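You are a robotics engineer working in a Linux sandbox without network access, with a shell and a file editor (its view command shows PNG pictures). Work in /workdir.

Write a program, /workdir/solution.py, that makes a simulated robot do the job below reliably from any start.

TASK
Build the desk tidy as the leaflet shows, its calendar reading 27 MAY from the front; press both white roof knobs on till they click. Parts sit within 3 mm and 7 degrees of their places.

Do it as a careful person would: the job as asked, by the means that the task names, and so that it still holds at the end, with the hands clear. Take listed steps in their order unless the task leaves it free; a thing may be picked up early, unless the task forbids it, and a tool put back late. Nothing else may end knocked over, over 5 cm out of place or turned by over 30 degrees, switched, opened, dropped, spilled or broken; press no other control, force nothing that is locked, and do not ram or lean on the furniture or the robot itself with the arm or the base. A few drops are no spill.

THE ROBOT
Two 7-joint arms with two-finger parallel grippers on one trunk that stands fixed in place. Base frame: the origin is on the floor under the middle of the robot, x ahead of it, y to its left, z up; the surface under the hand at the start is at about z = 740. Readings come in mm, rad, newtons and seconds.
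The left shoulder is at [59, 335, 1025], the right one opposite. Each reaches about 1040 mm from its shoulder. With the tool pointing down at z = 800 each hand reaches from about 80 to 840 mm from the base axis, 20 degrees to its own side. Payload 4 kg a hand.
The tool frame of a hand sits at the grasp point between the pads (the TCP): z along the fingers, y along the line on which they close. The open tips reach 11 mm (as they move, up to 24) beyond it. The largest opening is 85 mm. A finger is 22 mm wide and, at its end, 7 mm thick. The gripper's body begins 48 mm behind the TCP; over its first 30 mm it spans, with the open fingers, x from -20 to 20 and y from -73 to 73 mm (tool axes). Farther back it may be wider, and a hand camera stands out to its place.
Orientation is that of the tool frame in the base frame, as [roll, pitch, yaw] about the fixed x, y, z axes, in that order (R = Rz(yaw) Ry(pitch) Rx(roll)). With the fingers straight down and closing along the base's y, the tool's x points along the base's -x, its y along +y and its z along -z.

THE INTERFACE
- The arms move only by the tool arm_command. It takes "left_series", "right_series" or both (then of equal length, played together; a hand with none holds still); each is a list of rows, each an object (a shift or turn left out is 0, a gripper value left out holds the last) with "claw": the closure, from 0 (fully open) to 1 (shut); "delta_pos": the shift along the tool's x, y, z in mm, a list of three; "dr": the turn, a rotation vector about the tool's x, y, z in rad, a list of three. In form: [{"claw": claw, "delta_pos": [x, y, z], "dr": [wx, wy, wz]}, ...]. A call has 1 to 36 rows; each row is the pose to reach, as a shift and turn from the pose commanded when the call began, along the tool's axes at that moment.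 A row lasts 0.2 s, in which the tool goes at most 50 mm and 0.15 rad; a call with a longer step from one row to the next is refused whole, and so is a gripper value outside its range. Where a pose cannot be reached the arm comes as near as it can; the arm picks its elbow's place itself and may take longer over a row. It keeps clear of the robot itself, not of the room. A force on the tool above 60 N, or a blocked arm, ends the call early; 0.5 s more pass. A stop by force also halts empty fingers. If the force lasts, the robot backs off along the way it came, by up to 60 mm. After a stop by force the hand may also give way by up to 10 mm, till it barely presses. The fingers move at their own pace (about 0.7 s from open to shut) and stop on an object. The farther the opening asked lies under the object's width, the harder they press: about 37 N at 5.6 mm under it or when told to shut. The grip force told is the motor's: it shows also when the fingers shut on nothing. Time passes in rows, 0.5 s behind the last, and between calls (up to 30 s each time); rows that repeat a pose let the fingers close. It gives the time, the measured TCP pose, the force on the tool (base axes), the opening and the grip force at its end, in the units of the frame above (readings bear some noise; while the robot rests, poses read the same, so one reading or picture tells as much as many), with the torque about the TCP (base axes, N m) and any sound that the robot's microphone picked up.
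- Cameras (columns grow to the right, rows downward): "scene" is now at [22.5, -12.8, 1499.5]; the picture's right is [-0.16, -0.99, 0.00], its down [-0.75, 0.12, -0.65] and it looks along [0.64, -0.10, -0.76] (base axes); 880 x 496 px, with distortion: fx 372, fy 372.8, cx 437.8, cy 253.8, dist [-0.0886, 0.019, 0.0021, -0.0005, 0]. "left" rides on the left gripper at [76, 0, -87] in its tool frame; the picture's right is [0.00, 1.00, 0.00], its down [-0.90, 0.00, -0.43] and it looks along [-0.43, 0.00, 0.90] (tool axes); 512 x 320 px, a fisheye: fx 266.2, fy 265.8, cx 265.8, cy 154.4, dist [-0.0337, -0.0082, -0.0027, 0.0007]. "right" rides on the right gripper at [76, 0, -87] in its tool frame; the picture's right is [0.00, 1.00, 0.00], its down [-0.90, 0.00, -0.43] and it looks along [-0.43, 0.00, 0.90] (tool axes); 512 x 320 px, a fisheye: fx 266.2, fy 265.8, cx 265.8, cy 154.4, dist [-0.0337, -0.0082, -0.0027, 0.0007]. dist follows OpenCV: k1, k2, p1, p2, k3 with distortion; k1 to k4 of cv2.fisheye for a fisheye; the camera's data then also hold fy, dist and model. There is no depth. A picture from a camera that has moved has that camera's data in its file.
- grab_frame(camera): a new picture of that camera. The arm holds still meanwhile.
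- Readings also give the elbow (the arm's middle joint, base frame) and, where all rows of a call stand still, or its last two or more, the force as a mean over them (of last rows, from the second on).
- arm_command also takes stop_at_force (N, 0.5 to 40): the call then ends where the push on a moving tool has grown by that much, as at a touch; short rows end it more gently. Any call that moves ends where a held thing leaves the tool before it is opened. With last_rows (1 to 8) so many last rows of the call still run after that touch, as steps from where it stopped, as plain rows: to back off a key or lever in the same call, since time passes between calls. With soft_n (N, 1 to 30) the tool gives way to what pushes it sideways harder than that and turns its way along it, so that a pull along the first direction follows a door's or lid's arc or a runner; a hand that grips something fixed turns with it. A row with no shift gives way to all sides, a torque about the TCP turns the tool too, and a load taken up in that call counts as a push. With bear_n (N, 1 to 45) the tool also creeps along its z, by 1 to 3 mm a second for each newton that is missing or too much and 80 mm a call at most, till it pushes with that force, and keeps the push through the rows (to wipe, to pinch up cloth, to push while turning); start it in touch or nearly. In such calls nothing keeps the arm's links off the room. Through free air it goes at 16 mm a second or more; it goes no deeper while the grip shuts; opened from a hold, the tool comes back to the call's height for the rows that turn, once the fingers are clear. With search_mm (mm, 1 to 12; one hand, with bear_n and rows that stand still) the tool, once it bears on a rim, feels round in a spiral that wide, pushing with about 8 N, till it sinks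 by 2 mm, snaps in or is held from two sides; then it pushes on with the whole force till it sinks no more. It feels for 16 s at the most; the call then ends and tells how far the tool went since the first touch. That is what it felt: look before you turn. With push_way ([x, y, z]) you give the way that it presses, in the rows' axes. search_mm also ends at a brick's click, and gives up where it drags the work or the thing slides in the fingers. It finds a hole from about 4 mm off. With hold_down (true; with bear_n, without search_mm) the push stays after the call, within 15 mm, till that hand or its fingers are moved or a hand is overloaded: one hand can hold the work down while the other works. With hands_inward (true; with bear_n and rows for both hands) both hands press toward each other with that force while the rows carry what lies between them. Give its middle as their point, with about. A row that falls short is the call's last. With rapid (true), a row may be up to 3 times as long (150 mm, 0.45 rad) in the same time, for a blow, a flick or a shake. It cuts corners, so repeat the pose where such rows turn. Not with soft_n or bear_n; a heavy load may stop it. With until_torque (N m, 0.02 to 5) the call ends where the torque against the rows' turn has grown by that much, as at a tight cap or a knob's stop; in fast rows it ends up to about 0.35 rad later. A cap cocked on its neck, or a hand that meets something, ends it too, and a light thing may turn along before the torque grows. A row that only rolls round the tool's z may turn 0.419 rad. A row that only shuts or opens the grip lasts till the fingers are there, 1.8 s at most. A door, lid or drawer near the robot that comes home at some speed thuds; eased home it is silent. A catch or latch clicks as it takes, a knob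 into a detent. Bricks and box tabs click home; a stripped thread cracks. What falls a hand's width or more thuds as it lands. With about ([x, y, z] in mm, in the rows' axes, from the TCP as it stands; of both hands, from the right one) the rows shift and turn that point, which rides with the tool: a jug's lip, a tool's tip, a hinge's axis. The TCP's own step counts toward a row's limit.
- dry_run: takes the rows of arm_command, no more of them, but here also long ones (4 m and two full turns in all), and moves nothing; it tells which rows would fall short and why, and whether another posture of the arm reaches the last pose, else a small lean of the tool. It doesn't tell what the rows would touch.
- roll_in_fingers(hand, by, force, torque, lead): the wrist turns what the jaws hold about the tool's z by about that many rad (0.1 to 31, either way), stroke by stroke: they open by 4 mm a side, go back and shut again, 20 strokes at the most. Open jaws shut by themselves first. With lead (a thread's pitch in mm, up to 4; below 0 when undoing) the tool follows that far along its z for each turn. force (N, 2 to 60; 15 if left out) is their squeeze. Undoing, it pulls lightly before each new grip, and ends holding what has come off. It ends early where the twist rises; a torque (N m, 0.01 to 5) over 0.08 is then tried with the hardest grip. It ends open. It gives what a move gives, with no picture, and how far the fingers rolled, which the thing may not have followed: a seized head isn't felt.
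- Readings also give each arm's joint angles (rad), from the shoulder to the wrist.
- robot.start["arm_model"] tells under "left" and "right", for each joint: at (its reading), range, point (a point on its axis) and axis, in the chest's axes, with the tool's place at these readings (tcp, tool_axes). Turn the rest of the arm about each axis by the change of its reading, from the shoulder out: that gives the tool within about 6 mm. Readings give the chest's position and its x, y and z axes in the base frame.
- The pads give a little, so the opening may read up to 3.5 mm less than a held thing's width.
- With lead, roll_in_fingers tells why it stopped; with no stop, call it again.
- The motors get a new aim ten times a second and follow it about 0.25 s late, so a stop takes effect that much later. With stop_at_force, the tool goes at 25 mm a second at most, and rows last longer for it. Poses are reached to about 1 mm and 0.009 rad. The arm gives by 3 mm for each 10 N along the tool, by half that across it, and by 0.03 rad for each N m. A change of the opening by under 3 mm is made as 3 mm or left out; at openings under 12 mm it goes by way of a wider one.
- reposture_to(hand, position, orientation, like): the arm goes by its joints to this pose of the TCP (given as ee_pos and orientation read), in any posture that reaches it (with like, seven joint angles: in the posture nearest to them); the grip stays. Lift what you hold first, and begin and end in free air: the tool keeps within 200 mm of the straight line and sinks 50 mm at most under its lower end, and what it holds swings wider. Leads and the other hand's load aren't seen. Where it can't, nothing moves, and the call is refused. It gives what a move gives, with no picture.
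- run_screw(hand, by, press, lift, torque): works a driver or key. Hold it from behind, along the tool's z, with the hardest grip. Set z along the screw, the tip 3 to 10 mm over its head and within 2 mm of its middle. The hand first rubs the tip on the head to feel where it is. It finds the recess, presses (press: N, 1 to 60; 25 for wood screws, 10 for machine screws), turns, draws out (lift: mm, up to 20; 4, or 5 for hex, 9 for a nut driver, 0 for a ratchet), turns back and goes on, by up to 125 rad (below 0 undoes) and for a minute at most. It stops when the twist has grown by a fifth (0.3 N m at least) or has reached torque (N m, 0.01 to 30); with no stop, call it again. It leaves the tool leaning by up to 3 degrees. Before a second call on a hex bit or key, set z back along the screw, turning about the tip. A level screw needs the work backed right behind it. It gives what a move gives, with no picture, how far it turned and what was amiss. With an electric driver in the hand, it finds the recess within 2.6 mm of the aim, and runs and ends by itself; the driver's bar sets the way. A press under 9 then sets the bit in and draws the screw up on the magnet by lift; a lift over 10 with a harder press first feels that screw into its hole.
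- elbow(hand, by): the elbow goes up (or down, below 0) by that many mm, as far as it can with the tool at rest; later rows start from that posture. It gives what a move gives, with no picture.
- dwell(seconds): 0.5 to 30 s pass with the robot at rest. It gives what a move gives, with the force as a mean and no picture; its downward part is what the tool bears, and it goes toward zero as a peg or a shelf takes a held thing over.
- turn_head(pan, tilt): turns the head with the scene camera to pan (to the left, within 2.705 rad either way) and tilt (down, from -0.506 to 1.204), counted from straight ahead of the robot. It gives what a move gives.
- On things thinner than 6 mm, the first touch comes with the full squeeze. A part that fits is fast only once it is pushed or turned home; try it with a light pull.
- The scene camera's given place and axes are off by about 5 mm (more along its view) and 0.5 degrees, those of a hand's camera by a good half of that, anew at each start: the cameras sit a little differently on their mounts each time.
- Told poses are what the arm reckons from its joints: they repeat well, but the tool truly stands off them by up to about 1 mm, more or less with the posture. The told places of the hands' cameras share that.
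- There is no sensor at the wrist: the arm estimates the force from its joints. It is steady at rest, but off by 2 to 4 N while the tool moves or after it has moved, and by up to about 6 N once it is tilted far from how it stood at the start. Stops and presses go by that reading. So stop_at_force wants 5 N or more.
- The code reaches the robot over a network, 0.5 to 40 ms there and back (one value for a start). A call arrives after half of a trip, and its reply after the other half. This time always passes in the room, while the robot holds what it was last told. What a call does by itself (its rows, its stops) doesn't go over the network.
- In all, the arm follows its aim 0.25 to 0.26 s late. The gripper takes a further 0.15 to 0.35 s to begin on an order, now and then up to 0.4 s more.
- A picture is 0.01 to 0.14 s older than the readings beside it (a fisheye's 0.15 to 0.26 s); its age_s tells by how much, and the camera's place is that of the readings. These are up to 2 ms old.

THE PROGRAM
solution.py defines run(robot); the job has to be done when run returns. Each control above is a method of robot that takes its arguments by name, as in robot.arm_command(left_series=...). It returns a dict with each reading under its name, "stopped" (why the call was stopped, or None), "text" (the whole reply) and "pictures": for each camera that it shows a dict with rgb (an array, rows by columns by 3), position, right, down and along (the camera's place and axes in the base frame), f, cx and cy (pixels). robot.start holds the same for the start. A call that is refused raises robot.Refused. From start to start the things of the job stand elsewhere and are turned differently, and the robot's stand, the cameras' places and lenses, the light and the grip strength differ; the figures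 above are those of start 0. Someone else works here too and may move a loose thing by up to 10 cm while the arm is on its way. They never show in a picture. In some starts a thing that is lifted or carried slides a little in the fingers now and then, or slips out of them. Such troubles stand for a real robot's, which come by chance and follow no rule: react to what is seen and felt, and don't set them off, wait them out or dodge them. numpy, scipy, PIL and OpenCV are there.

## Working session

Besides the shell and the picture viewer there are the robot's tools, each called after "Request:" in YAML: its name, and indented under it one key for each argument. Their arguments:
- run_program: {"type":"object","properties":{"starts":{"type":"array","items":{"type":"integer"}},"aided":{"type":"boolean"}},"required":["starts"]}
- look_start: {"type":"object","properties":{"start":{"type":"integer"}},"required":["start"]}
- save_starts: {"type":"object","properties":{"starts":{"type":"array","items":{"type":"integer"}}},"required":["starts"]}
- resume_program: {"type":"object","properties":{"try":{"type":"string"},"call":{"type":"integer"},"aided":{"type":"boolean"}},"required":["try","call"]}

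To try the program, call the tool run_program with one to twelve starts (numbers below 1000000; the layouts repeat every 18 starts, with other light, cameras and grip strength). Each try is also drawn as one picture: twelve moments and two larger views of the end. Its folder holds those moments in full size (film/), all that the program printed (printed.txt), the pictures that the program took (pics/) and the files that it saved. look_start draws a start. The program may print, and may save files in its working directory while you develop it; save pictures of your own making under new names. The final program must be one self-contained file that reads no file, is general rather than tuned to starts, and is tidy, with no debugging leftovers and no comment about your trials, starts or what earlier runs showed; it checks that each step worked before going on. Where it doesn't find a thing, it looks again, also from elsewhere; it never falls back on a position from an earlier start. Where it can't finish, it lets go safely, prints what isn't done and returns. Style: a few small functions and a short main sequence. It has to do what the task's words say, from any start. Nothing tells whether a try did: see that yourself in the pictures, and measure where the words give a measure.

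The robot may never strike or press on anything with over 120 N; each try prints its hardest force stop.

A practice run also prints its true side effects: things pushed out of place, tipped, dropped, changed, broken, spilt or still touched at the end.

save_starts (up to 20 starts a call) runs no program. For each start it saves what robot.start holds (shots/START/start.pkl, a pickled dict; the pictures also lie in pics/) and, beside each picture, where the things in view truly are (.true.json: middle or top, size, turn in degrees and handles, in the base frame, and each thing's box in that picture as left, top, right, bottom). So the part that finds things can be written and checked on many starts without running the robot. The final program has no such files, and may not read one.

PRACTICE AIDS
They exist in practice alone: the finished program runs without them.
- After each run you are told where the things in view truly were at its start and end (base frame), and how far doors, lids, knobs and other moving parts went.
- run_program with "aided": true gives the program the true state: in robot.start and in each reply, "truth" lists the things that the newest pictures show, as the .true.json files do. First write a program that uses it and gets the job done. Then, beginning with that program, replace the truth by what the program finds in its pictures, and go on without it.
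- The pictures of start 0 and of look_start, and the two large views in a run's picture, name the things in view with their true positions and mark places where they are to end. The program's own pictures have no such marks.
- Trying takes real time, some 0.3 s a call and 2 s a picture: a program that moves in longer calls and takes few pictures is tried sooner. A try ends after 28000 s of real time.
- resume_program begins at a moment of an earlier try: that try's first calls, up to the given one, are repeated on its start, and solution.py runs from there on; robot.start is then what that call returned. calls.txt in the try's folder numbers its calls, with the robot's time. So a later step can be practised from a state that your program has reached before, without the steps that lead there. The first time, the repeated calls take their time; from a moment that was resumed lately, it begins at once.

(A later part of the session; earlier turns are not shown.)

```bash
cd /workdir/dev; cat src/30_arm.py src/40_desk.py
```

```text
# ---------------------------------------------------------------- the arms

UPPER_ARM, FOREARM, HAND = 420.8, 314.3, 309.5
JOINT_LOW = np.array([-2.9, -1.9, -3.0, 0.16, -1.75, -1.95, -2.8])
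JOINT_HIGH = np.array([2.9, 1.9, 3.0, 2.42, 1.75, 1.95, 2.8])
OPEN = 85
BACK_OFF = 70
LINKS = [Shape([], blunt=[(-50, 50, -50, 50, -40, length + 40, None)]) for length in (UPPER_ARM, FOREARM)]


class Arm:
    """One arm with its gripper and camera."""

    def __init__(self, robot, name):
        self.robot, self.name = robot, name
        self.side = 1 if name == "left" else -1
        self.signs = np.array([-self.side, 1, self.side, 1, self.side, 1, self.side])
        self.shoulder = np.array(robot.start["chest position"]) + [60, 330 * self.side, 0]
        self.rest = aimed([210, 410 * self.side, 1050], -Z, -Y)
        self.read(robot.start)
        self.aim, self.held, self.span = self.T, None, 0
        self.mount = inv(self.T) @ picture_pose(robot.start["pictures"][name])
        self.camera = Camera()

    def read(self, reply):
        turn = Rotation.from_euler("xyz", reply[self.name + "_orientation"]).as_matrix()
        self.T = pose(reply[self.name + "_ee_pos"], turn)
        self.q = np.array(reply[self.name + "_joint angles"]) * self.signs
        self.width = reply[self.name + "_grip_width"]
        self.force = np.array(reply[self.name + "_contact_force"])
        self.reply = reply

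    def posture(self, T):
        """Joint angles with the elbow up for one pose or many; NaN where they would near a limit."""
        d = T[..., :3, 3] - HAND * T[..., :3, 2] - self.shoulder
        span = np.linalg.norm(d, axis=-1)
        bend = np.arccos(np.clip((span ** 2 - UPPER_ARM ** 2 - FOREARM ** 2) / (2 * UPPER_ARM * FOREARM), -1, 1))
        lean = np.arccos(d[..., 2] / span) - np.arctan2(FOREARM * np.sin(bend), UPPER_ARM + FOREARM * np.cos(bend))
        swing = np.arctan2(d[..., 1], d[..., 0])
        forearm = Rotation.from_euler("ZY", np.c_[swing.ravel(), np.ravel(lean + bend)]).inv().as_matrix()
        M = forearm.reshape(T[..., :3, :3].shape) @ T[..., :3, :3] * [-1, -1, 1]
        s = np.where(M[..., 0, 2] > 0, 1, -1)
        q = np.stack([swing, lean, 0 * s, bend, np.arctan2(s * M[..., 1, 2], s * M[..., 0, 2]),
                      s * np.arccos(np.clip(M[..., 2, 2], -1, 1)), np.arctan2(s * M[..., 2, 1], -s * M[..., 2, 0])], -1)
        ok = ((q > JOINT_LOW) & (q < JOINT_HIGH)).all(-1) & (np.abs(q[..., 5]) > 0.25)
        return np.where(ok[..., None], q, np.nan)

    def chain(self, q):
        """The poses of the upper arm, the forearm and the tool at joint angles q."""
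        upper = pose(self.shoulder) @ spin(Z, q[0]) @ spin(Y, q[1]) @ spin(Z, q[2])
        fore = upper @ pose(Z * UPPER_ARM, Y * q[3])
        return upper, fore, fore @ pose(Z * FOREARM, Z * q[4]) @ spin(Y, q[5]) @ pose(Z * HAND, Z * (q[6] + np.pi))

    def strain(self, T):
        """How awkward poses are for this arm; infinite where they are out of reach."""
        bend, roll, pitch, twirl = np.moveaxis(self.posture(T)[..., 3:], -1, 0)
        over = np.stack([0.3 - bend, 0.6 - bend, bend - 2.1, abs(roll) - 0.6, 0.7 - pitch, pitch - 1.7, abs(twirl) - 1.9], -1)
        return np.nan_to_num(np.maximum(over, 0) @ [20, 4, 3, 1, 2, 4, 1] + 0.1 * abs(twirl), nan=np.inf, posinf=np.inf)

    def detour(self, T):
        """The largest joint turn from here to each pose."""
        return np.nan_to_num(np.abs(self.posture(T) - self.q).max(-1))

    def lifted(self, T, height):
        """The pose raised to a height, and shifted toward the shoulder or away if it must be."""
        inward = unit((self.shoulder - T[:3, 3]) * [1, 1, 0])
        tries = [pose(inward * d + Z * (height - T[2, 3])) @ T for d in (0, 30, -30, 60, -60, 100, 150)]
        return next((U for U in tries if self.strain(U) < np.inf), T)

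    def bodies(self, T, width=None):
        """The hand and what it holds, with the tool at T."""
        hand = Body(gripper(round(self.width if width is None else width)), T)
        return [hand, Body(self.held.shape, T @ self.held.local)] if self.held else [hand]

    def limbs(self, q, width=None):
        """The whole arm at joint angles q."""
        *links, tool = self.chain(q)
        return [*map(Body, LINKS, links), *self.bodies(tool, width)]

    def jump(self, T, splits=3):
        """Goes by the joints, through free air; a way that the robot refuses is taken in halves."""
        q = self.posture(T)
        try:
            self.read(self.robot.reposture_to(hand=self.name, position=T[:3, 3].tolist(),
                                              orientation=Rotation.from_matrix(T[:3, :3]).as_euler("xyz").tolist(),
                                              like=(q * self.signs).tolist()))
        except self.robot.Refused:
            if not splits:
                return self.move(T)
            return self.jump(self.chain((self.q + q) / 2)[2], splits - 1) and self.jump(T, splits - 1)
        self.aim = self.T if self.reply["stopped"] else T
        self.check_hold()
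        return not self.reply["stopped"]

    def move(self, *poses, step=30.0, width=None, **options):
        """Goes straight from pose to pose; returns whether the last one was reached without a stop."""
        path = [self.aim]
        for T in poses:
            distance, angle = apart(path[-1], T)
            path += between(path[-1], T, int(max(distance / step, angle / min(0.1, step / 80))) + 1)
        claw = {} if width is None else {"claw": float(np.clip(1 - width / OPEN, 0, 1))}
        for i in range(0, len(path) - 1, 36):
            leg = path[i:i + 37]
            shifts = [twist(inv(self.aim) @ T).tolist() for T in leg[1:]]
            rows = [{"delta_pos": d[:3], "dr": d[3:], **claw} for d in shifts]
            self.read(self.robot.arm_command(**{self.name + "_series": rows}, **options))
            if self.reply["stopped"]:
                line = [T for A, B in zip(leg, leg[1:]) for T in between(A, B, 20)]
                self.aim = min(line, key=lambda T: np.linalg.norm(T[:3] - self.T[:3]))
                self.aim = self.aim if apart(self.aim, self.T)[0] < 3 else self.T
                break
            self.aim = leg[-1]
        self.check_hold()
        return not self.reply["stopped"]

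    def feel(self, *poses, force=10):
        """Goes slowly, and stops at a touch."""
        return self.move(*poses, step=2.5, stop_at_force=force)

    def check_hold(self):
        """Notices the loss of the held part, which is then looked for under the hand."""
        part = self.held
        if part and ("left the tool" in (self.reply["stopped"] or "") or self.width < max(self.span - 4, 1)):
            self.release()
            part.local, part.lost_at = None, part.middle
            raise Mishap("it slipped out of the fingers")

    def release(self):
        part, self.held = self.held, None
        part.parent, part.local = None, part.T

    def grip(self, width):
        self.move(self.aim, width=width)


# ---------------------------------------------------------------- the desk: what is where, and moving about

STILL = [0.01] * 3 + [1e-4] * 3
MOUNT = [3, 3, 3, 0.006, 0.006, 0.006]


class Desk:
    """Both arms, and all that is known to stand on the table."""

    def __init__(self, robot):
        self.robot, self.head = robot, Camera()
        self.arms = [Arm(robot, name) for name in HANDS]
        self.table, self.leaflet, self.mat, self.rack, self.stand, self.base = (
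            Body(shape) for shape in (TABLE, LEAFLET, MAT, RACK, STAND, BASE))
        self.walls = Body(WALLS, np.eye(4), self.table)
        self.parts = {part.name: part for part in kit()}

    def other(self, arm):
        return self.arms[arm is self.arms[0]]

    def tidy(self):
        return [self.base, *(part for part in self.parts.values() if part.placed)]

    def things(self, *without):
        """What stands on the table, as far as it has been found."""
        every = [self.leaflet, self.mat, self.rack, self.stand, self.base, *self.parts.values()]
        without = [*without, *(arm.held for arm in self.arms)]
        return [body for body in every if body.local is not None and body not in without]

    def goal(self, part):
        under = self.parts.get(part.on)
        return (under.T @ inv(under.place) if under else self.base.T) @ part.place

    def floor(self, point):
        """The height of the table, or of the mat on it, under a point."""
        on_mat = self.mat.local is not None and MAT.holds(put(inv(self.mat.T), point) * [1, 1, 0] + Z)
        return TABLE_TOP + MAT.hi[2] * on_mat

    def room(self, bodies, *without, enough=25.0):
        """The least distance from the bodies to anything in the room."""
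        fixed = [self.table, self.walls] if self.table.local is not None else []
        return min(body.clearance(self.things(*without) + fixed, enough) for body in bodies)

    def free_space(self, *without):
        """A function that tells how far points on the table are from its edge and from the things on it."""
        cell, corner = 3, self.table.T[:2, 3] - 900
        free = np.zeros((600, 600), np.uint8)
        for body in [self.table, *self.things(*without)]:
            outline = (put(body.T, body.shape.corners)[:, :2] - corner) / cell
            cv2.fillConvexPoly(free, cv2.convexHull(outline.round().astype(np.int32)), int(body is self.table))
        gaps = cell * cv2.distanceTransform(free, cv2.DIST_L2, 5).T
        return lambda points: gaps[tuple(np.moveaxis((points[..., :2] - corner) / cell + 0.5, -1, 0).astype(int))]

    def headroom(self, shape, T, *without, gap=15.0):
        """How far a shape at T has to rise till it can be carried off."""
        for rise in range(150, -1, -3):
            if self.room([Body(shape, raised(T, rise))], *without, enough=gap) < gap:
                return rise + 3
        return 0

    def lift(self, part):
        """How far a part is to be lifted to be over its neighbours."""
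        near = [body for body in self.things(part, self.leaflet) if part.clearance([body], 45) < 45]
        top = max([TABLE_TOP, *(put(body.T, body.shape.corners)[:, 2].max() for body in near)])
        return max(top - put(part.T, part.shape.corners)[:, 2].min() + 15, 35)

    def arm_room(self, arm, q, width=None, enough=25.0):
        """The least room that an arm has at joint angles q; it keeps a wider berth of the other arm."""
        if np.isnan(q).any():
            return -np.inf
        limbs, other = arm.limbs(q, width), self.other(arm)
        if other.aim is not other.rest:
            others = other.limbs(other.q)
            enough = min(limb.clearance(others, enough + 15) for limb in limbs) - 15
        return self.room(limbs[2:], enough=enough)

    def swept_room(self, arm, start, end):
        """The least room along a move by the joints."""
        count = int(np.nan_to_num(np.abs(end - start) @ [25, 25, 10, 20, 12, 12, 6])) + 3
        return min(self.arm_room(arm, q) for q in np.linspace(start, end, count))

    def travel(self, arm, T, width=None):
        """Takes the hand through free air to T, over whatever is in the way; an idle other arm makes way first."""
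        if T is not arm.rest:
            self.make_way(arm)
        if width is not None and abs(arm.width - width) > 3:
            arm.grip(width)
        wanted, best = min(self.arm_room(arm, arm.q), self.arm_room(arm, arm.posture(T)), 22) - 4, (-np.inf, [])
        for (inward, back), height in itertools.product(((0, 0), (0, 110), (90, 0)), (0, 860, 910, 960, 1010, 1070)):
            ends = [U if U is arm.rest else pose(unit((arm.shoulder - U[:3, 3]) * [1, 1, 0]) * inward) @ U @ pose(-Z * back)
                    for U in (arm.aim, T)]
            route = [arm.lifted(U, max(height, U[2, 3])) for U in ends if inward or back or U[2, 3] < height] + [T]
            joints = [arm.q, *map(arm.posture, route)]
            room = min(self.swept_room(arm, *leg) for leg in zip(joints, joints[1:]))
            best = max(best, (room, route), key=lambda b: b[0])
            if room >= wanted:
                break
        NOTE("travel", arm.name, len(best[1]), best[0], wanted) if best[0] < wanted else None
        if best[0] < min(wanted, 5) or not best[1]:
            raise Mishap(f"the {arm.name} arm has no free way")
        for U in best[1]:
            if not arm.jump(U):
                raise Mishap(f"the {arm.name} arm was stopped: {arm.reply['stopped']}")

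    def park(self, arm):
        if arm.aim is not arm.rest:
            self.travel(arm, arm.rest)
            arm.aim = arm.rest

    def make_way(self, arm):
        if not self.other(arm).held:
            self.park(self.other(arm))

    def viewpoints(self, arm, body, distance, variety=1.0, keep_off=()):
        """Tool poses from which the hand's camera sees a body well, each as unlike those before it as is handy."""
        self.make_way(arm)
        other = self.other(arm)
        choices = np.array(list(itertools.product((1, 1.15, 1.3, 1.5), range(0, 360, 30), (15, 33, 48, 62), range(0, 360, 20))))
        eyes = np.tile(np.eye(4), (len(choices), 1, 1))
        eyes[:, :3, :3] = Rotation.from_euler("ZYZ", choices[:, [3, 2, 1]] - [0, 180, 0], degrees=True).as_matrix()
        eyes[:, :3, 3] = body.middle - eyes[:, :3, 2] * distance * choices[:, :1]
        shown = np.resize(body.exposure(eyes[:72, :3, 3], [*self.things(body), other.bodies(other.T)[0]]), len(eyes))
        tools = eyes @ inv(arm.mount)
        joints = arm.posture(tools)
        costs = (0.5 * arm.strain(tools) + 0.3 * arm.detour(tools) + 2 * (1 + tools[:, 2, 2])
                 + 4 * choices[:, 0] + abs(choices[:, 2] - 33) / 40 + 8 * (1 - np.minimum(shown, 0.8)) ** 2)
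        costs[~(joints[:, 5] > 0.35) | (tools[:, 2, 2] > -0.5) | (shown < 0.1)] = np.inf
        novelty = np.full(len(tools), 1.7)
        while costs.min() < np.inf:
            i = np.argmin(costs - variety * novelty)
            T, costs[i] = tools[i], np.inf
            if arm.bodies(T, OPEN)[0].clearance(keep_off, 35) >= 35 and self.arm_room(arm, joints[i], OPEN, 28) >= 28:
                yield T
                novelty = np.minimum(novelty, Rotation.from_matrix(T[:3, :3].T @ tools[:, :3, :3]).magnitude())

    def stereo(self, arm, baseline=50):
        """Two pictures: one from here and one from a step aside."""
        views = [self.look(arm)]
        steps = [pose(put(spin(Z, a * DEG), X * baseline) + 10 * Z) @ arm.aim for a in range(0, 360, 45)]
        across = [abs((T[:3, 3] - arm.aim[:3, 3]) @ arm.aim[:3, 1]) / baseline for T in steps]
        costs = [arm.strain(T) - self.arm_room(arm, arm.posture(T)) / 2 - 3 * a for T, a in zip(steps, across)]
        if min(costs) < 0:
            arm.move(steps[np.argmin(costs)])
            views.append(self.look(arm))
        return views

    def look(self, arm):
        """A picture from a hand's camera."""
        arm.read(self.robot.dwell(seconds=0.5))
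        self.other(arm).read(arm.reply)
        for each in self.arms:
            each.check_hold()
        picture = self.robot.grab_frame(camera=arm.name)["pictures"][arm.name]
        hands = [Body(gripper(round(a.width), 1), a.T) for a in self.arms]
        loads = [Body(a.held.shape, a.held.T) for a in self.arms if a.held]
        return View(picture, arm.T @ arm.mount, arm.camera, hands, loads)
```

```bash
cd /workdir/dev; cat src/50_find.py src/60_plan.py
```

```text
# ---------------------------------------------------------------- finding things

def spot(desk, view, bodies, rests, headings, count=3, span=16, outline=None):
    """Likely poses for a body and its children anywhere on the table, as (score, pose), best first."""
    outline, known, found = outline or bodies[0].shape, desk.things(*bodies), []
    masked = [body for body in known if body is not desk.mat]
    for rest in rests:
        rest = pose(-put(rest, outline.middle) * [1, 1, 0]) @ rest
        places = blobs(view, outline, raised(rest, TABLE_TOP + 3), desk.table, masked)
        for place in places[:count]:
            starts = [pose([*place[:2], desk.floor(place)], Z * a * DEG) @ rest for a in headings]
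            found += search(view, bodies, starts, span, known)[:1]
    return sorted(found, key=lambda f: -f[0])


def polish(desk, view, bodies, T):
    """Sets a body that stands level to the pose near T that suits one view best."""
    root, others = bodies[0], desk.things(*bodies)
    root.T = search(view, bodies, [turned(T, a * DEG) for a in (-4, -2, 0, 2, 4)], 12, others)[0][1]
    pivot = Body(None, pose(root.T[:3, 3]))
    models = [Body(body.shape, inv(pivot.T) @ body.T, pivot) for body in bodies]
    fit([view], models, {pivot: [5, 5, 0.1, 1e-4, 1e-4, 0.05]}, others, (3, 2, 1.5))
    root.T = models[0].T


def overview(desk, pan=-0.05):
    """A picture of the whole table from the head, with the arms out of the way."""
    for arm in desk.arms:
        desk.park(arm)
    desk.robot.turn_head(pan=pan, tilt=0.9)
    picture = desk.robot.grab_frame(camera="scene")["pictures"]["scene"]
    desk.head_turn = picture_pose(picture)[:3, :3]
    return View(picture, picture_pose(picture), desk.head, [arm.bodies(arm.T)[0] for arm in desk.arms])


def find_leaflet(desk, view):
    """Finds the leaflet that leans at the back, in a copy of the view that is rid of the fine print."""
    plain, leaflet, results = copy.copy(view), desk.leaflet, []
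    plain.rgb = cv2.morphologyEx(view.rgb, cv2.MORPH_CLOSE, np.ones((13, 13)))
    plain.logs, plain.maps, others = np.log(plain.rgb + 4), {}, desk.things(leaflet)
    for x, y in itertools.product((160, 200), (-30, 50, 130)):
        starts = [desk.table.T @ pose([x, y, 0], Z * a * DEG) @ spin(Y, 29.5 * DEG) for a in range(-9, 10, 3)]
        leaflet.T = search(plain, [leaflet], starts, 40, others)[0][1]
        share = fit([plain], [leaflet], {leaflet: [8, 8, 0.1, 0.003, 0.01, 0.05]}, others, (6, 4, 2, 1.5))[0]
        results.append((share, leaflet.T))
    leaflet.T = max(results, key=lambda r: r[0])[1]


def find_furniture(desk, view):
    """Finds the table, the mat, the rack, the base, the back wall and the leaflet; tells whether all were seen."""
    table, rack, wall = desk.table, desk.rack, desk.parts["back wall"]
    table.T = search(view, [table], [pose([x, y, TABLE_TOP]) for x in (570, 650, 730) for y in (-80, 0, 80)], 44)[0][1]
    fit([view], [table], {table: [20, 20, 0.1, 1e-4, 1e-4, 0.01], desk.head: [4, 4, 6, 0.008, 0.008, 0.008]})
    racked = [Body(desk.parts[name].shape, T, rack) for name, T in RACKED.items()]
    load = Shape([(-120, 110, -92, 38, 0, 70, colour) for colour in ("teal", "purple", "yellow", "pink")])
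    for bodies, height, headings, outline in (([desk.mat], 0, range(-12, 13, 3), None),
                                              ([rack, *racked], 12, range(-135, -44, 5), load),
                                              ([desk.base], 13, range(0, 180, 4), None),
                                              ([wall, Body(STAND, np.eye(4), wall)], 12, range(-130, -50, 4), None)):
        found = spot(desk, view, bodies, [pose(Z * height)], headings, 2, 30, outline)
        if not found or found[0][0] < 0.03:
            return False
        polish(desk, view, bodies, found[0][1])
        for name, body in zip(RACKED, racked * (bodies[0] is rack)):
            desk.parts[name].T = desk.parts[name].home = body.T
    desk.stand.T = wall.home = wall.T
    find_leaflet(desk, view)
    return True


def headings_for(shape):
    return [0] if shape is KNOB else range(0, 90 if np.ptp(shape.size) == 0 else 360, 10)


def survey(desk):
    """Finds everything roughly with the head's camera."""
    for pan in (-0.05, 0.15, -0.25):
        view = overview(desk, pan)
        if find_furniture(desk, view):
            return find_loose(desk, view)
    raise Trouble("the kit is not in sight")


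def find_loose(desk, view):
    """Finds the parts that lie about, plain colours before those that could be mistaken."""
    loose = [part for part in desk.parts.values() if part.home is None and not part.placed]
    for part in loose:
        part.local = None
    for part in sorted(loose, key=lambda p: (p.shape.colours[-1] not in ("pink", "green", "blue"), -p.shape.size[:2].prod())):
        found = spot(desk, view, [part], part.shape.rests[:1], headings_for(part.shape), 4)
        if found and found[0][0] > 0.02:
            polish(desk, view, [part], found[0][1])


def refine(views, shape, T, pivot, leeway, others=()):
    """Fits a shape to the views from pose T, moving it about a pivot; gives its share of edges, its hue and its pose."""
    pivot = Body(None, pivot)
    model = Body(shape, inv(pivot.T) @ T, pivot)
    leeway = leeway[:3] + [1e-4] * 3 if shape is KNOB else leeway
    fit(views, [model], {pivot: leeway}, others, (6, 5, 4, 3, 2, 2, 1.5, 1.5))
    shares = [fit([view], [model], {pivot: STILL}, others, (1.5,))[0] for view in views]
    return shares, hue_share(views, model, others), model.T


def settle(desk, views, part, guesses):
    """Fits a part to the views from each guess; keeps the best pose if it is a good one."""
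    results = [refine(views, part.shape, T, pose(put(T, part.shape.middle)), [5, 5, 5, 0.04, 0.04, 0.1], desk.things(part))
               for T in guesses]
    NOTE("shares", [np.round(r[0], 2) for r in results])
    results = [(min(shares), hue, T) for shares, hue, T in results]
    share, hue, T = max(results, key=lambda r: r[0] * (r[1] + 0.3), default=(0, 0, None))
    NOTE("settle", part.name, share, hue, len(guesses))
    if share < 0.45 or hue < 0.25:
        return False
    part.parent, part.local = None, T
    return True


def read_prints(desk, views, part):
    """Turns a bar's or a cube's pose to the one that its printed faces show; tells whether they were clear."""
    ways = CUBE_WAYS if np.ptp(part.shape.size) == 0 else BAR_WAYS
    scores = [legibility(views, Body(part.shape, part.T @ S), part.prints, desk.things(part)) for S in ways]
    part.T = part.T @ ways[np.argmax(scores)]
    NOTE("prints", part.name, np.sort(scores)[::-1][:3], part.T[2, :3])
    return max(scores) > np.sort(scores)[-2] + 0.05


def recognise(desk, views, part):
    """Measures a part that is in the views near where it is believed to be."""
    others, T, middle = desk.things(part), part.T, part.shape.middle
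    flips = [0, 90, 180, 270] if part.shape in (DRAWER, SHELF) else [0]
    wobble = [0] if part.shape is KNOB else range(-6, 7, 3) if part.racked else range(-18, 19, 6)
    guesses = sorted((search(views[0], [part], [turned(T, (a + b) * DEG, middle) for b in wobble], 24, others)[0]
                      for a in flips), key=lambda f: -f[0])
    return settle(desk, views, part, [T for _, T in guesses[:3]])


def handiest(desk, point):
    """The arm to look at a point with."""
    return min(desk.arms, key=lambda arm: np.linalg.norm((point - arm.shoulder)[:2]) + 80 * (arm.aim is arm.rest))


def lookouts(desk, near):
    """Ever wider views of the table: about a point, from the head, then all over with the hands."""
    def from_hand(point, count):
        arm = handiest(desk, point)
        for T in itertools.islice(desk.viewpoints(arm, Body(KNOB, pose(point)), 300), count):
            desk.travel(arm, T, OPEN)
            yield desk.look(arm)

    if near is not None:
        yield from from_hand(np.r_[near[:2], TABLE_TOP + 15], 2)
    yield overview(desk)
    for y, x in itertools.product((-450, -230, 0, 230, 450), (-280, -70, 140)):
        yield from from_hand(put(desk.table.T, [x, y, 15]), 1)


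def guesses(desk, part):
    """Where a part may be: first where it is believed to be, then whatever looks like it."""
    tried, near = [], part.lost_at
    if part.local is not None:
        near = part.middle
        yield part.T
    if part.origin is not None:
        yield part.origin
    for view in lookouts(desk, near):
        part.local = None
        rests = part.shape.rests[:1] if part.prints or "bar" in part.name else part.shape.rests
        for score, T in spot(desk, view, [part], rests, headings_for(part.shape))[:2]:
            NOTE("guess", part.name, score, T[:3, 3])
            if score > 0.06 and sum(np.linalg.norm(T[:3, 3] - p) < 15 for p in tried) < 2:
                tried.append(T[:3, 3])
                yield T


def find(desk, part):
    """Measures where a part lies, looking further afield if need be; gives the arm and the views."""
    for T in guesses(desk, part):
        part.parent, part.local = None, T
        arm, views = handiest(desk, part.middle), []
        for place in itertools.islice(desk.viewpoints(arm, part, 160 + part.shape.size.max() / 2), 3):
            desk.travel(arm, place, OPEN)
            views = desk.stereo(arm) + views
            if not recognise(desk, views, part):
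                break
            if not part.prints or read_prints(desk, views, part):
                return views
    raise Trouble(f"the {part.name} is not to be found")


def measure_tidy(desk, views, camera=None):
    """Fits the base and the parts in it to the views; gives each one's share of edges seen."""
    tidy = desk.tidy()
    free = {desk.base: [4, 4, 0.5, 0.002, 0.002, 0.04], **{part: [0.15] * 3 + [0.003] * 3 for part in tidy[1:]}}
    free.update({camera: MOUNT} if camera else {})
    others = desk.things(*tidy)
    if camera:
        fit(views, tidy, {desk.base: free[desk.base], camera: MOUNT}, others, (10, 8, 6, 5, 4, 3))
    else:
        fit(views, tidy, {desk.base: free[desk.base]}, others, (5, 4, 3))
    shares = fit(views, tidy, free, others, (2, 1.5, 1.5))
    NOTE("tidy", np.round(shares, 2), desk.base.T[:3, 3], heading(desk.base.T) / DEG)
    return shares


def find_tidy(desk, views, camera=None):
    """Like measure_tidy, after a search round the believed pose; the bare base may also lie the other way round."""
    tidy, results = desk.tidy(), []
    T, mount = desk.base.T, views[0].camera.local
    for flip in (0, 180) if len(tidy) == 1 else (0,):
        views[0].camera.local = mount
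        starts = [turned(T, (flip + a) * DEG) for a in range(-6, 7, 2)]
        desk.base.T = search(views[0], tidy, starts, 24, desk.things(*tidy))[0][1]
        results.append((np.mean(measure_tidy(desk, views, camera)), desk.base.T, views[0].camera.local))
    share, desk.base.T, views[0].camera.local = max(results, key=lambda r: r[0])
    return share > 0.5


def calibrate(desk, arm):
    """Measures the base, and how a hand's camera sits on its mount, from several views."""
    for _ in range(3):
        views, places = [], itertools.islice(desk.viewpoints(arm, desk.base, 240, 4), 5)
        for T in sorted(places, key=lambda T: arm.posture(T)[6]):
            desk.travel(arm, T, OPEN)
            views.append(desk.look(arm))
        if len(views) > 2 and find_tidy(desk, views, arm.camera):
            return NOTE("mount", arm.name, len(views), twist(arm.camera.T) / [1, 1, 1, DEG, DEG, DEG])
        arm.camera.local = np.eye(4)
        spot_tidy(desk)
    raise Trouble("the base is not to be found")


def correct_survey(desk, shift):
    """Shifts all that only the head's camera has seen by the error that it made on the base."""
    if np.linalg.norm(shift) < 25:
        desk.head.local = desk.head.local @ pose(shift @ desk.head_turn)
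        for body in [desk.table, *desk.things(desk.base)]:
            body.T = pose(shift) @ body.T


def spot_tidy(desk):
    """Finds the tidy anew, roughly, with the head's camera."""
    view, tidy = overview(desk), desk.tidy()
    starts = [pose([x, y, 0]) @ turned(desk.base.T, a * DEG)
              for x in (-70, 0, 70) for y in (-70, 0, 70) for a in range(-40, 41, 8)]
    polish(desk, view, tidy, search(view, tidy, starts, 36, desk.things(*tidy))[0][1])


# ---------------------------------------------------------------- planning

# The part is taken at one pose and left at another: in its place (final), with the other hand (then), or on the table.
Step = namedtuple("Step", "arm grip opening take leave final then")


def let_go_width(span):
    return min(max(span + 7, 12), OPEN)


def free_spots(desk, part):
    """A roomy spot on the table in front of each arm."""
    spots = np.mgrid[300:760:12, -500:500:12, TABLE_TOP:TABLE_TOP + 1].reshape(3, -1).T
    spare = np.minimum(desk.free_space(part)(spots) - np.linalg.norm(part.shape.size) / 2, 55)
    return [spots[np.argmax(6 * spare - np.linalg.norm(spots[:, :2] - [480, y], axis=1))] for y in (-230, 230)]


def leeways(part):
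    """Poses that the closing fingers may bring a part into, each with its angle to them and a fee.

    At the edge of the reach a loose part may be turned a little, and the back wall leant in its stand.
    """
    if not part.racked:
        return [(turned(part.T, a * DEG, part.shape.middle), a, abs(a) / 3) for a in (0, 15, -15, 30, -30)]
    leans = (0, 3, -3, 6, -6) if part.shape is BACK_WALL else (0,)
    return [(part.T @ spin(X, a * DEG), a, a * a / 5) for a in leans]


class Planner:
    """Ways to bring a part to its place.

    Its poses are where it lies, where it goes, and where it can be laid down; each option is an arm with a grip.
    The costs of taking and leaving it at each pose with each option are tabled, and struck out as they prove unfit.
    """

    def __init__(self, desk, part):
        self.desk, self.part, self.checked = desk, part, {}
        starts, slack, fees = zip(*leeways(part))
        goals, self.spots = [desk.goal(part) @ S for S in part.same], free_spots(desk, part)
        stages = [pose(at, Z * a * DEG) @ rest for at in self.spots for a in range(0, 360, 45) for rest in part.shape.rests]
        self.poses, self.options = np.array([*starts, *goals, *stages]), list(itertools.product(desk.arms, part.grips))
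        kinds = np.repeat([0, 1, 2], [len(starts), len(goals), len(stages)])
        self.is_start, self.is_goal, self.slack = kinds == 0, kinds == 1, np.r_[slack, np.zeros(len(kinds) - len(slack))]

        tools = self.poses[:, None] @ np.array([grip.T for grip in part.grips])
        slant = np.arccos(np.clip(-tools[..., 2, 2], -1, 1))
        upright = slant < 1.15
        costs = np.full((len(kinds), 2, len(part.grips)), np.inf)
        for i, arm in enumerate(desk.arms):
            T, start = tools[upright], self.is_start[np.nonzero(upright)[0]]
            costs[:, i][upright] = (arm.strain(T) + arm.strain(raised(T, max(desk.lift(part), 70))) + 2 * slant[upright] ** 2
                                    + start * (0.3 * arm.detour(T) + 2 * (arm.aim is arm.rest)))
        costs = costs.reshape(len(kinds), -1) + [grip.cost for _, grip in self.options]
        costs[self.is_start] += np.c_[list(fees)]
        lowest = np.stack([(self.poses[:, 2, :3] @ put(grip.T, gripper(round(grip.width)).box_corners).T).min(1)
                           for grip in part.grips] * 2, 1) + self.poses[:, 2, 3:] - TABLE_TOP
        self.drop = np.maximum(1.5 - lowest, 0) * ~self.is_goal[:, None]
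        is_hold = np.tile(np.arange(len(part.grips)) < len(part.holds), 2)
        self.take = np.where(~self.is_goal[:, None] & (self.drop < 1.2), costs, np.inf)
        self.leave = np.where(np.where(self.is_goal[:, None], is_hold, ~self.is_start[:, None] & (self.drop < 8)),
                              costs + self.drop / 2, np.inf)

    def opening(self, node, grip):
        angle = abs(self.slack[node]) * DEG
        return min(grip.width / np.cos(angle) + 22 * np.tan(angle) + 16, OPEN)

    def fits(self, grip, T, width):
        """Whether the hand, with the grip's pose T on the part, comes in along its fingers without touching the part."""
        hands = [Body(gripper(round(w)), T @ pose(-Z * back)) for w, back in ((grip.width + 1, 0), (width, 0), (width, 20))]
        return Body(self.part.shape, np.eye(4)).clearance(hands, 2) > -0.3

    def can_take(self, node, option):
        grip = self.options[option][1]
        T, width = self.poses[node] @ grip.T, self.opening(node, grip)
        hands = [Body(gripper(round(width)), raised(T, rise)) for rise in (0, 12, 25, 50)]
        lying = Body(self.part.shape, self.part.T if self.is_start[node] else self.poses[node])
        across = np.ptp(self.part.shape.corners @ grip.T[:3, 0])
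        return (grip.width * np.tan(abs(self.slack[node]) * DEG) < 0.4 * across and self.fits(grip, grip.T, width)
                and lying.clearance(hands, 2) > 0.2 and self.desk.room(hands, self.part, enough=2) > 0.2)

    def can_leave(self, node, option):
        (arm, grip), goal = self.options[option], self.desk.goal(self.part)
        T = raised(self.poses[node] @ grip.T, self.drop[node, option])
        way = [goal @ W @ inv(goal) @ T for W in self.part.way] if self.is_goal[node] else [T]
        hands = [Body(gripper(round(grip.width)), T) for T in way] + [Body(gripper(round(let_go_width(grip.width))), way[-1])]
        return (arm.strain(np.array([*way, raised(way[-1], 120 * self.is_goal[node])])).max() < np.inf
                and self.desk.room(hands, self.part, enough=2) > 0.2)

    def holds_up(self, table, node, option):
        """Checks an entry of take or leave, and strikes it out if it is unfit."""
        key = table is self.take, node, option
        if key not in self.checked:
            self.checked[key] = (self.can_take if table is self.take else self.can_leave)(node, option)
            table[node, option] += 0 if self.checked[key] else np.inf
        return self.checked[key]

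    def step(self, a, option, b):
        arm, grip = self.options[option]
        NOTE("plan", self.part.name, arm.name, "slack", self.slack[a], "w", grip.width, "final", self.is_goal[b],
             "tilts", np.degrees(np.arccos(-np.array([(self.poses[n] @ grip.T)[2, 2] for n in (a, b)]).clip(-1, 1))).round())
        return Step(arm, grip, self.opening(a, grip), self.poses[a], raised(self.poses[b], self.drop[b, option]),
                    self.is_goal[b], None)

    def by_table(self, picks, unfinished=np.inf):
        """The first step of the best way with so many picks at most; at a cost, the way may end on the table."""
        for _ in range(3000):
            values = [np.where(self.is_goal, 0, unfinished)]
            for _ in range(picks):
                onward = (self.leave + values[-1][:, None]).min(0)
                best = (self.take + onward).min(1) + 12
                values.append(np.minimum(best, values[0]))
            node, steps = np.argmin(best[self.is_start]), []
            if best[node] == np.inf:
                return None
            for value in values[-2::-1]:
                option = np.argmin(self.take[node] + (self.leave + value[:, None]).min(0))
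                steps.append((node, option, np.argmin(self.leave[:, option] + value)))
                node = steps[-1][2]
                if value[node] == values[0][node]:
                    break
            if all([self.holds_up(self.take, a, option) & self.holds_up(self.leave, b, option) for a, option, b in steps]):
                return self.step(*steps[0])

    def can_pass(self, first, second):
        """Whether one hand can take the part from the other without their touching."""
        giving, taking = ([Body(gripper(round(min(grip.width + more, OPEN))), grip.T @ pose(-Z * back))
                           for more, back in ((0, 0), (16, 0), (16, 25))] for grip in (first, second))
        return (all(hand.clearance(taking[:2], 6) >= 6 for hand in giving) and giving[0].clearance(taking[2:], 6) >= 6
                and self.fits(second, second.T, min(second.width + 16, OPEN)))

    def by_hand(self):
        """The best way to take the part with one hand and pass it to the other, which sets it in."""
        turns = Rotation.from_euler("ZYZ", list(itertools.product(range(0, 360, 30), range(0, 181, 45), range(0, 360, 45))), True)
        airs = np.array([pose(at + 170 * Z, R) @ pose(-self.part.shape.middle) for at in self.spots for R in turns.as_matrix()])
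        takes, leaves = self.take[self.is_start], np.where(self.is_goal[:, None], self.leave, np.inf)
        firsts, seconds = (np.flatnonzero(table.min(0) < np.inf) for table in (takes, leaves))
        strains = {o: arm.strain(airs @ grip.T) + arm.strain(airs @ grip.T @ pose(-Z * BACK_OFF)) + 3 * (airs @ grip.T)[:, 2, 2]
                   for o, (arm, grip) in enumerate(self.options) if o in firsts or o in seconds}
        pairs = sorted((takes[:, o].min() + leaves[:, p].min() + (strains[o] + strains[p]).min(), o, p)
                       for o, p in itertools.product(firsts, seconds) if self.options[o][0] is not self.options[p][0]
                       and self.options[o][1].T[:3, 2] @ self.options[p][1].T[:3, 2] < 0.4)
        for cost, o, p in pairs:
            (giver, first), (taker, second) = self.options[o], self.options[p]
            a, b = takes[:, o].argmin(), leaves[:, p].argmin()
            if cost < np.inf and self.holds_up(self.take, a, o) and self.holds_up(self.leave, b, p) and self.can_pass(first, second):
                for i in np.argsort(strains[o] + strains[p])[:12]:
                    limbs = [arm.limbs(np.nan_to_num(arm.posture(airs[i] @ grip.T))) for arm, grip in (self.options[o], self.options[p])]
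                    if (strains[o][i] + strains[p][i] < np.inf and self.desk.room([limbs[0][2], limbs[1][2]], self.part) > 20
                            and all(link.clearance(limbs[1 - k], 30) >= 30 for k in (0, 1) for link in limbs[k][:2])):
                        NOTE("handover", cost, airs[i][:3, 3], (airs[i] @ first.T)[:3, 2], (airs[i] @ second.T)[:3, 2])
                        then = self.step(b, p, b)._replace(take=airs[i])
                        return self.step(a, o, a)._replace(leave=airs[i], then=then)


def plan(desk, part):
    """The first step of the handiest way to bring a part to its place."""
    ways = Planner(desk, part)
    step = ways.by_table(2) or ways.by_hand() or ways.by_table(4, 100)
    if step is None:
        raise Trouble(f"there is no way to grip the {part.name}")
    return step


def drag_route(desk):
    """Poses that slide and turn the tidy, round the loose parts, till it faces the robot within easy reach."""
    cell, turn = 12, 10 * DEG
    here = np.r_[desk.base.T[:2, 3], heading(desk.base.T)]
    grid = here + np.moveaxis(np.mgrid[-26:27, -26:27, 0:36], 0, -1) * [cell, cell, turn]
    rim = np.array([x + 1j * y for x in np.linspace(-130, 130, 27) for y in np.linspace(-46, 46, 10)
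                    if abs(x) == 130 or abs(y) == 46])
    rim = rim * np.exp(1j * grid[..., 2:]) + (grid @ [1, 1j, 0])[..., None]
    gaps = desk.free_space(*desk.tidy())(np.stack([rim.real, rim.imag], -1)).min(-1)
    toll = 0.2 + 300 * np.exp(-gaps / 5)
    off = np.hypot(grid[..., 0] - 480, grid[..., 1] - 10) / cell
    askew = np.abs(np.angle(np.exp(1j * (grid[..., 2] + np.pi / 2)))) / turn
    value = ending = 0.5 * off ** 2 + 6 * askew ** 2 + 6 * toll
    moves = np.moveaxis(np.mgrid[-1:2, -1:2, -1:2], 0, -1)
    lengths = np.linalg.norm(moves * [1, 1, 1.5], axis=-1)
    for _ in range(120):
        value = np.minimum(value, toll + ndimage.grey_erosion(value, structure=-lengths, mode="wrap"))
        value[[0, -1]], value[:, [0, -1]] = 1e9, 1e9
    path, moves, lengths = [np.array([26, 26, 0])], moves.reshape(-1, 3), np.where(lengths, lengths, np.inf).ravel()
    while value[tuple(path[-1] % value.shape)] < ending[tuple(path[-1] % value.shape)] and len(path) < 120:
        path.append(path[-1] + moves[np.argmin(value[tuple(((path[-1] + moves) % value.shape).T)] + lengths)])
    NOTE("drag", len(path), "gaps", [int(gaps[tuple(p % value.shape)]) for p in path[::3]], grid[tuple(path[-1] % value.shape)] / [1, 1, DEG])
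    path = ndimage.uniform_filter1d(np.array([path[0], *path, path[-1]], float) - path[0], 3, 0, mode="nearest")
    return [pose([x, y, desk.base.T[2, 3]], Z * a) for x, y, a in here + path * [cell, cell, turn]]
```

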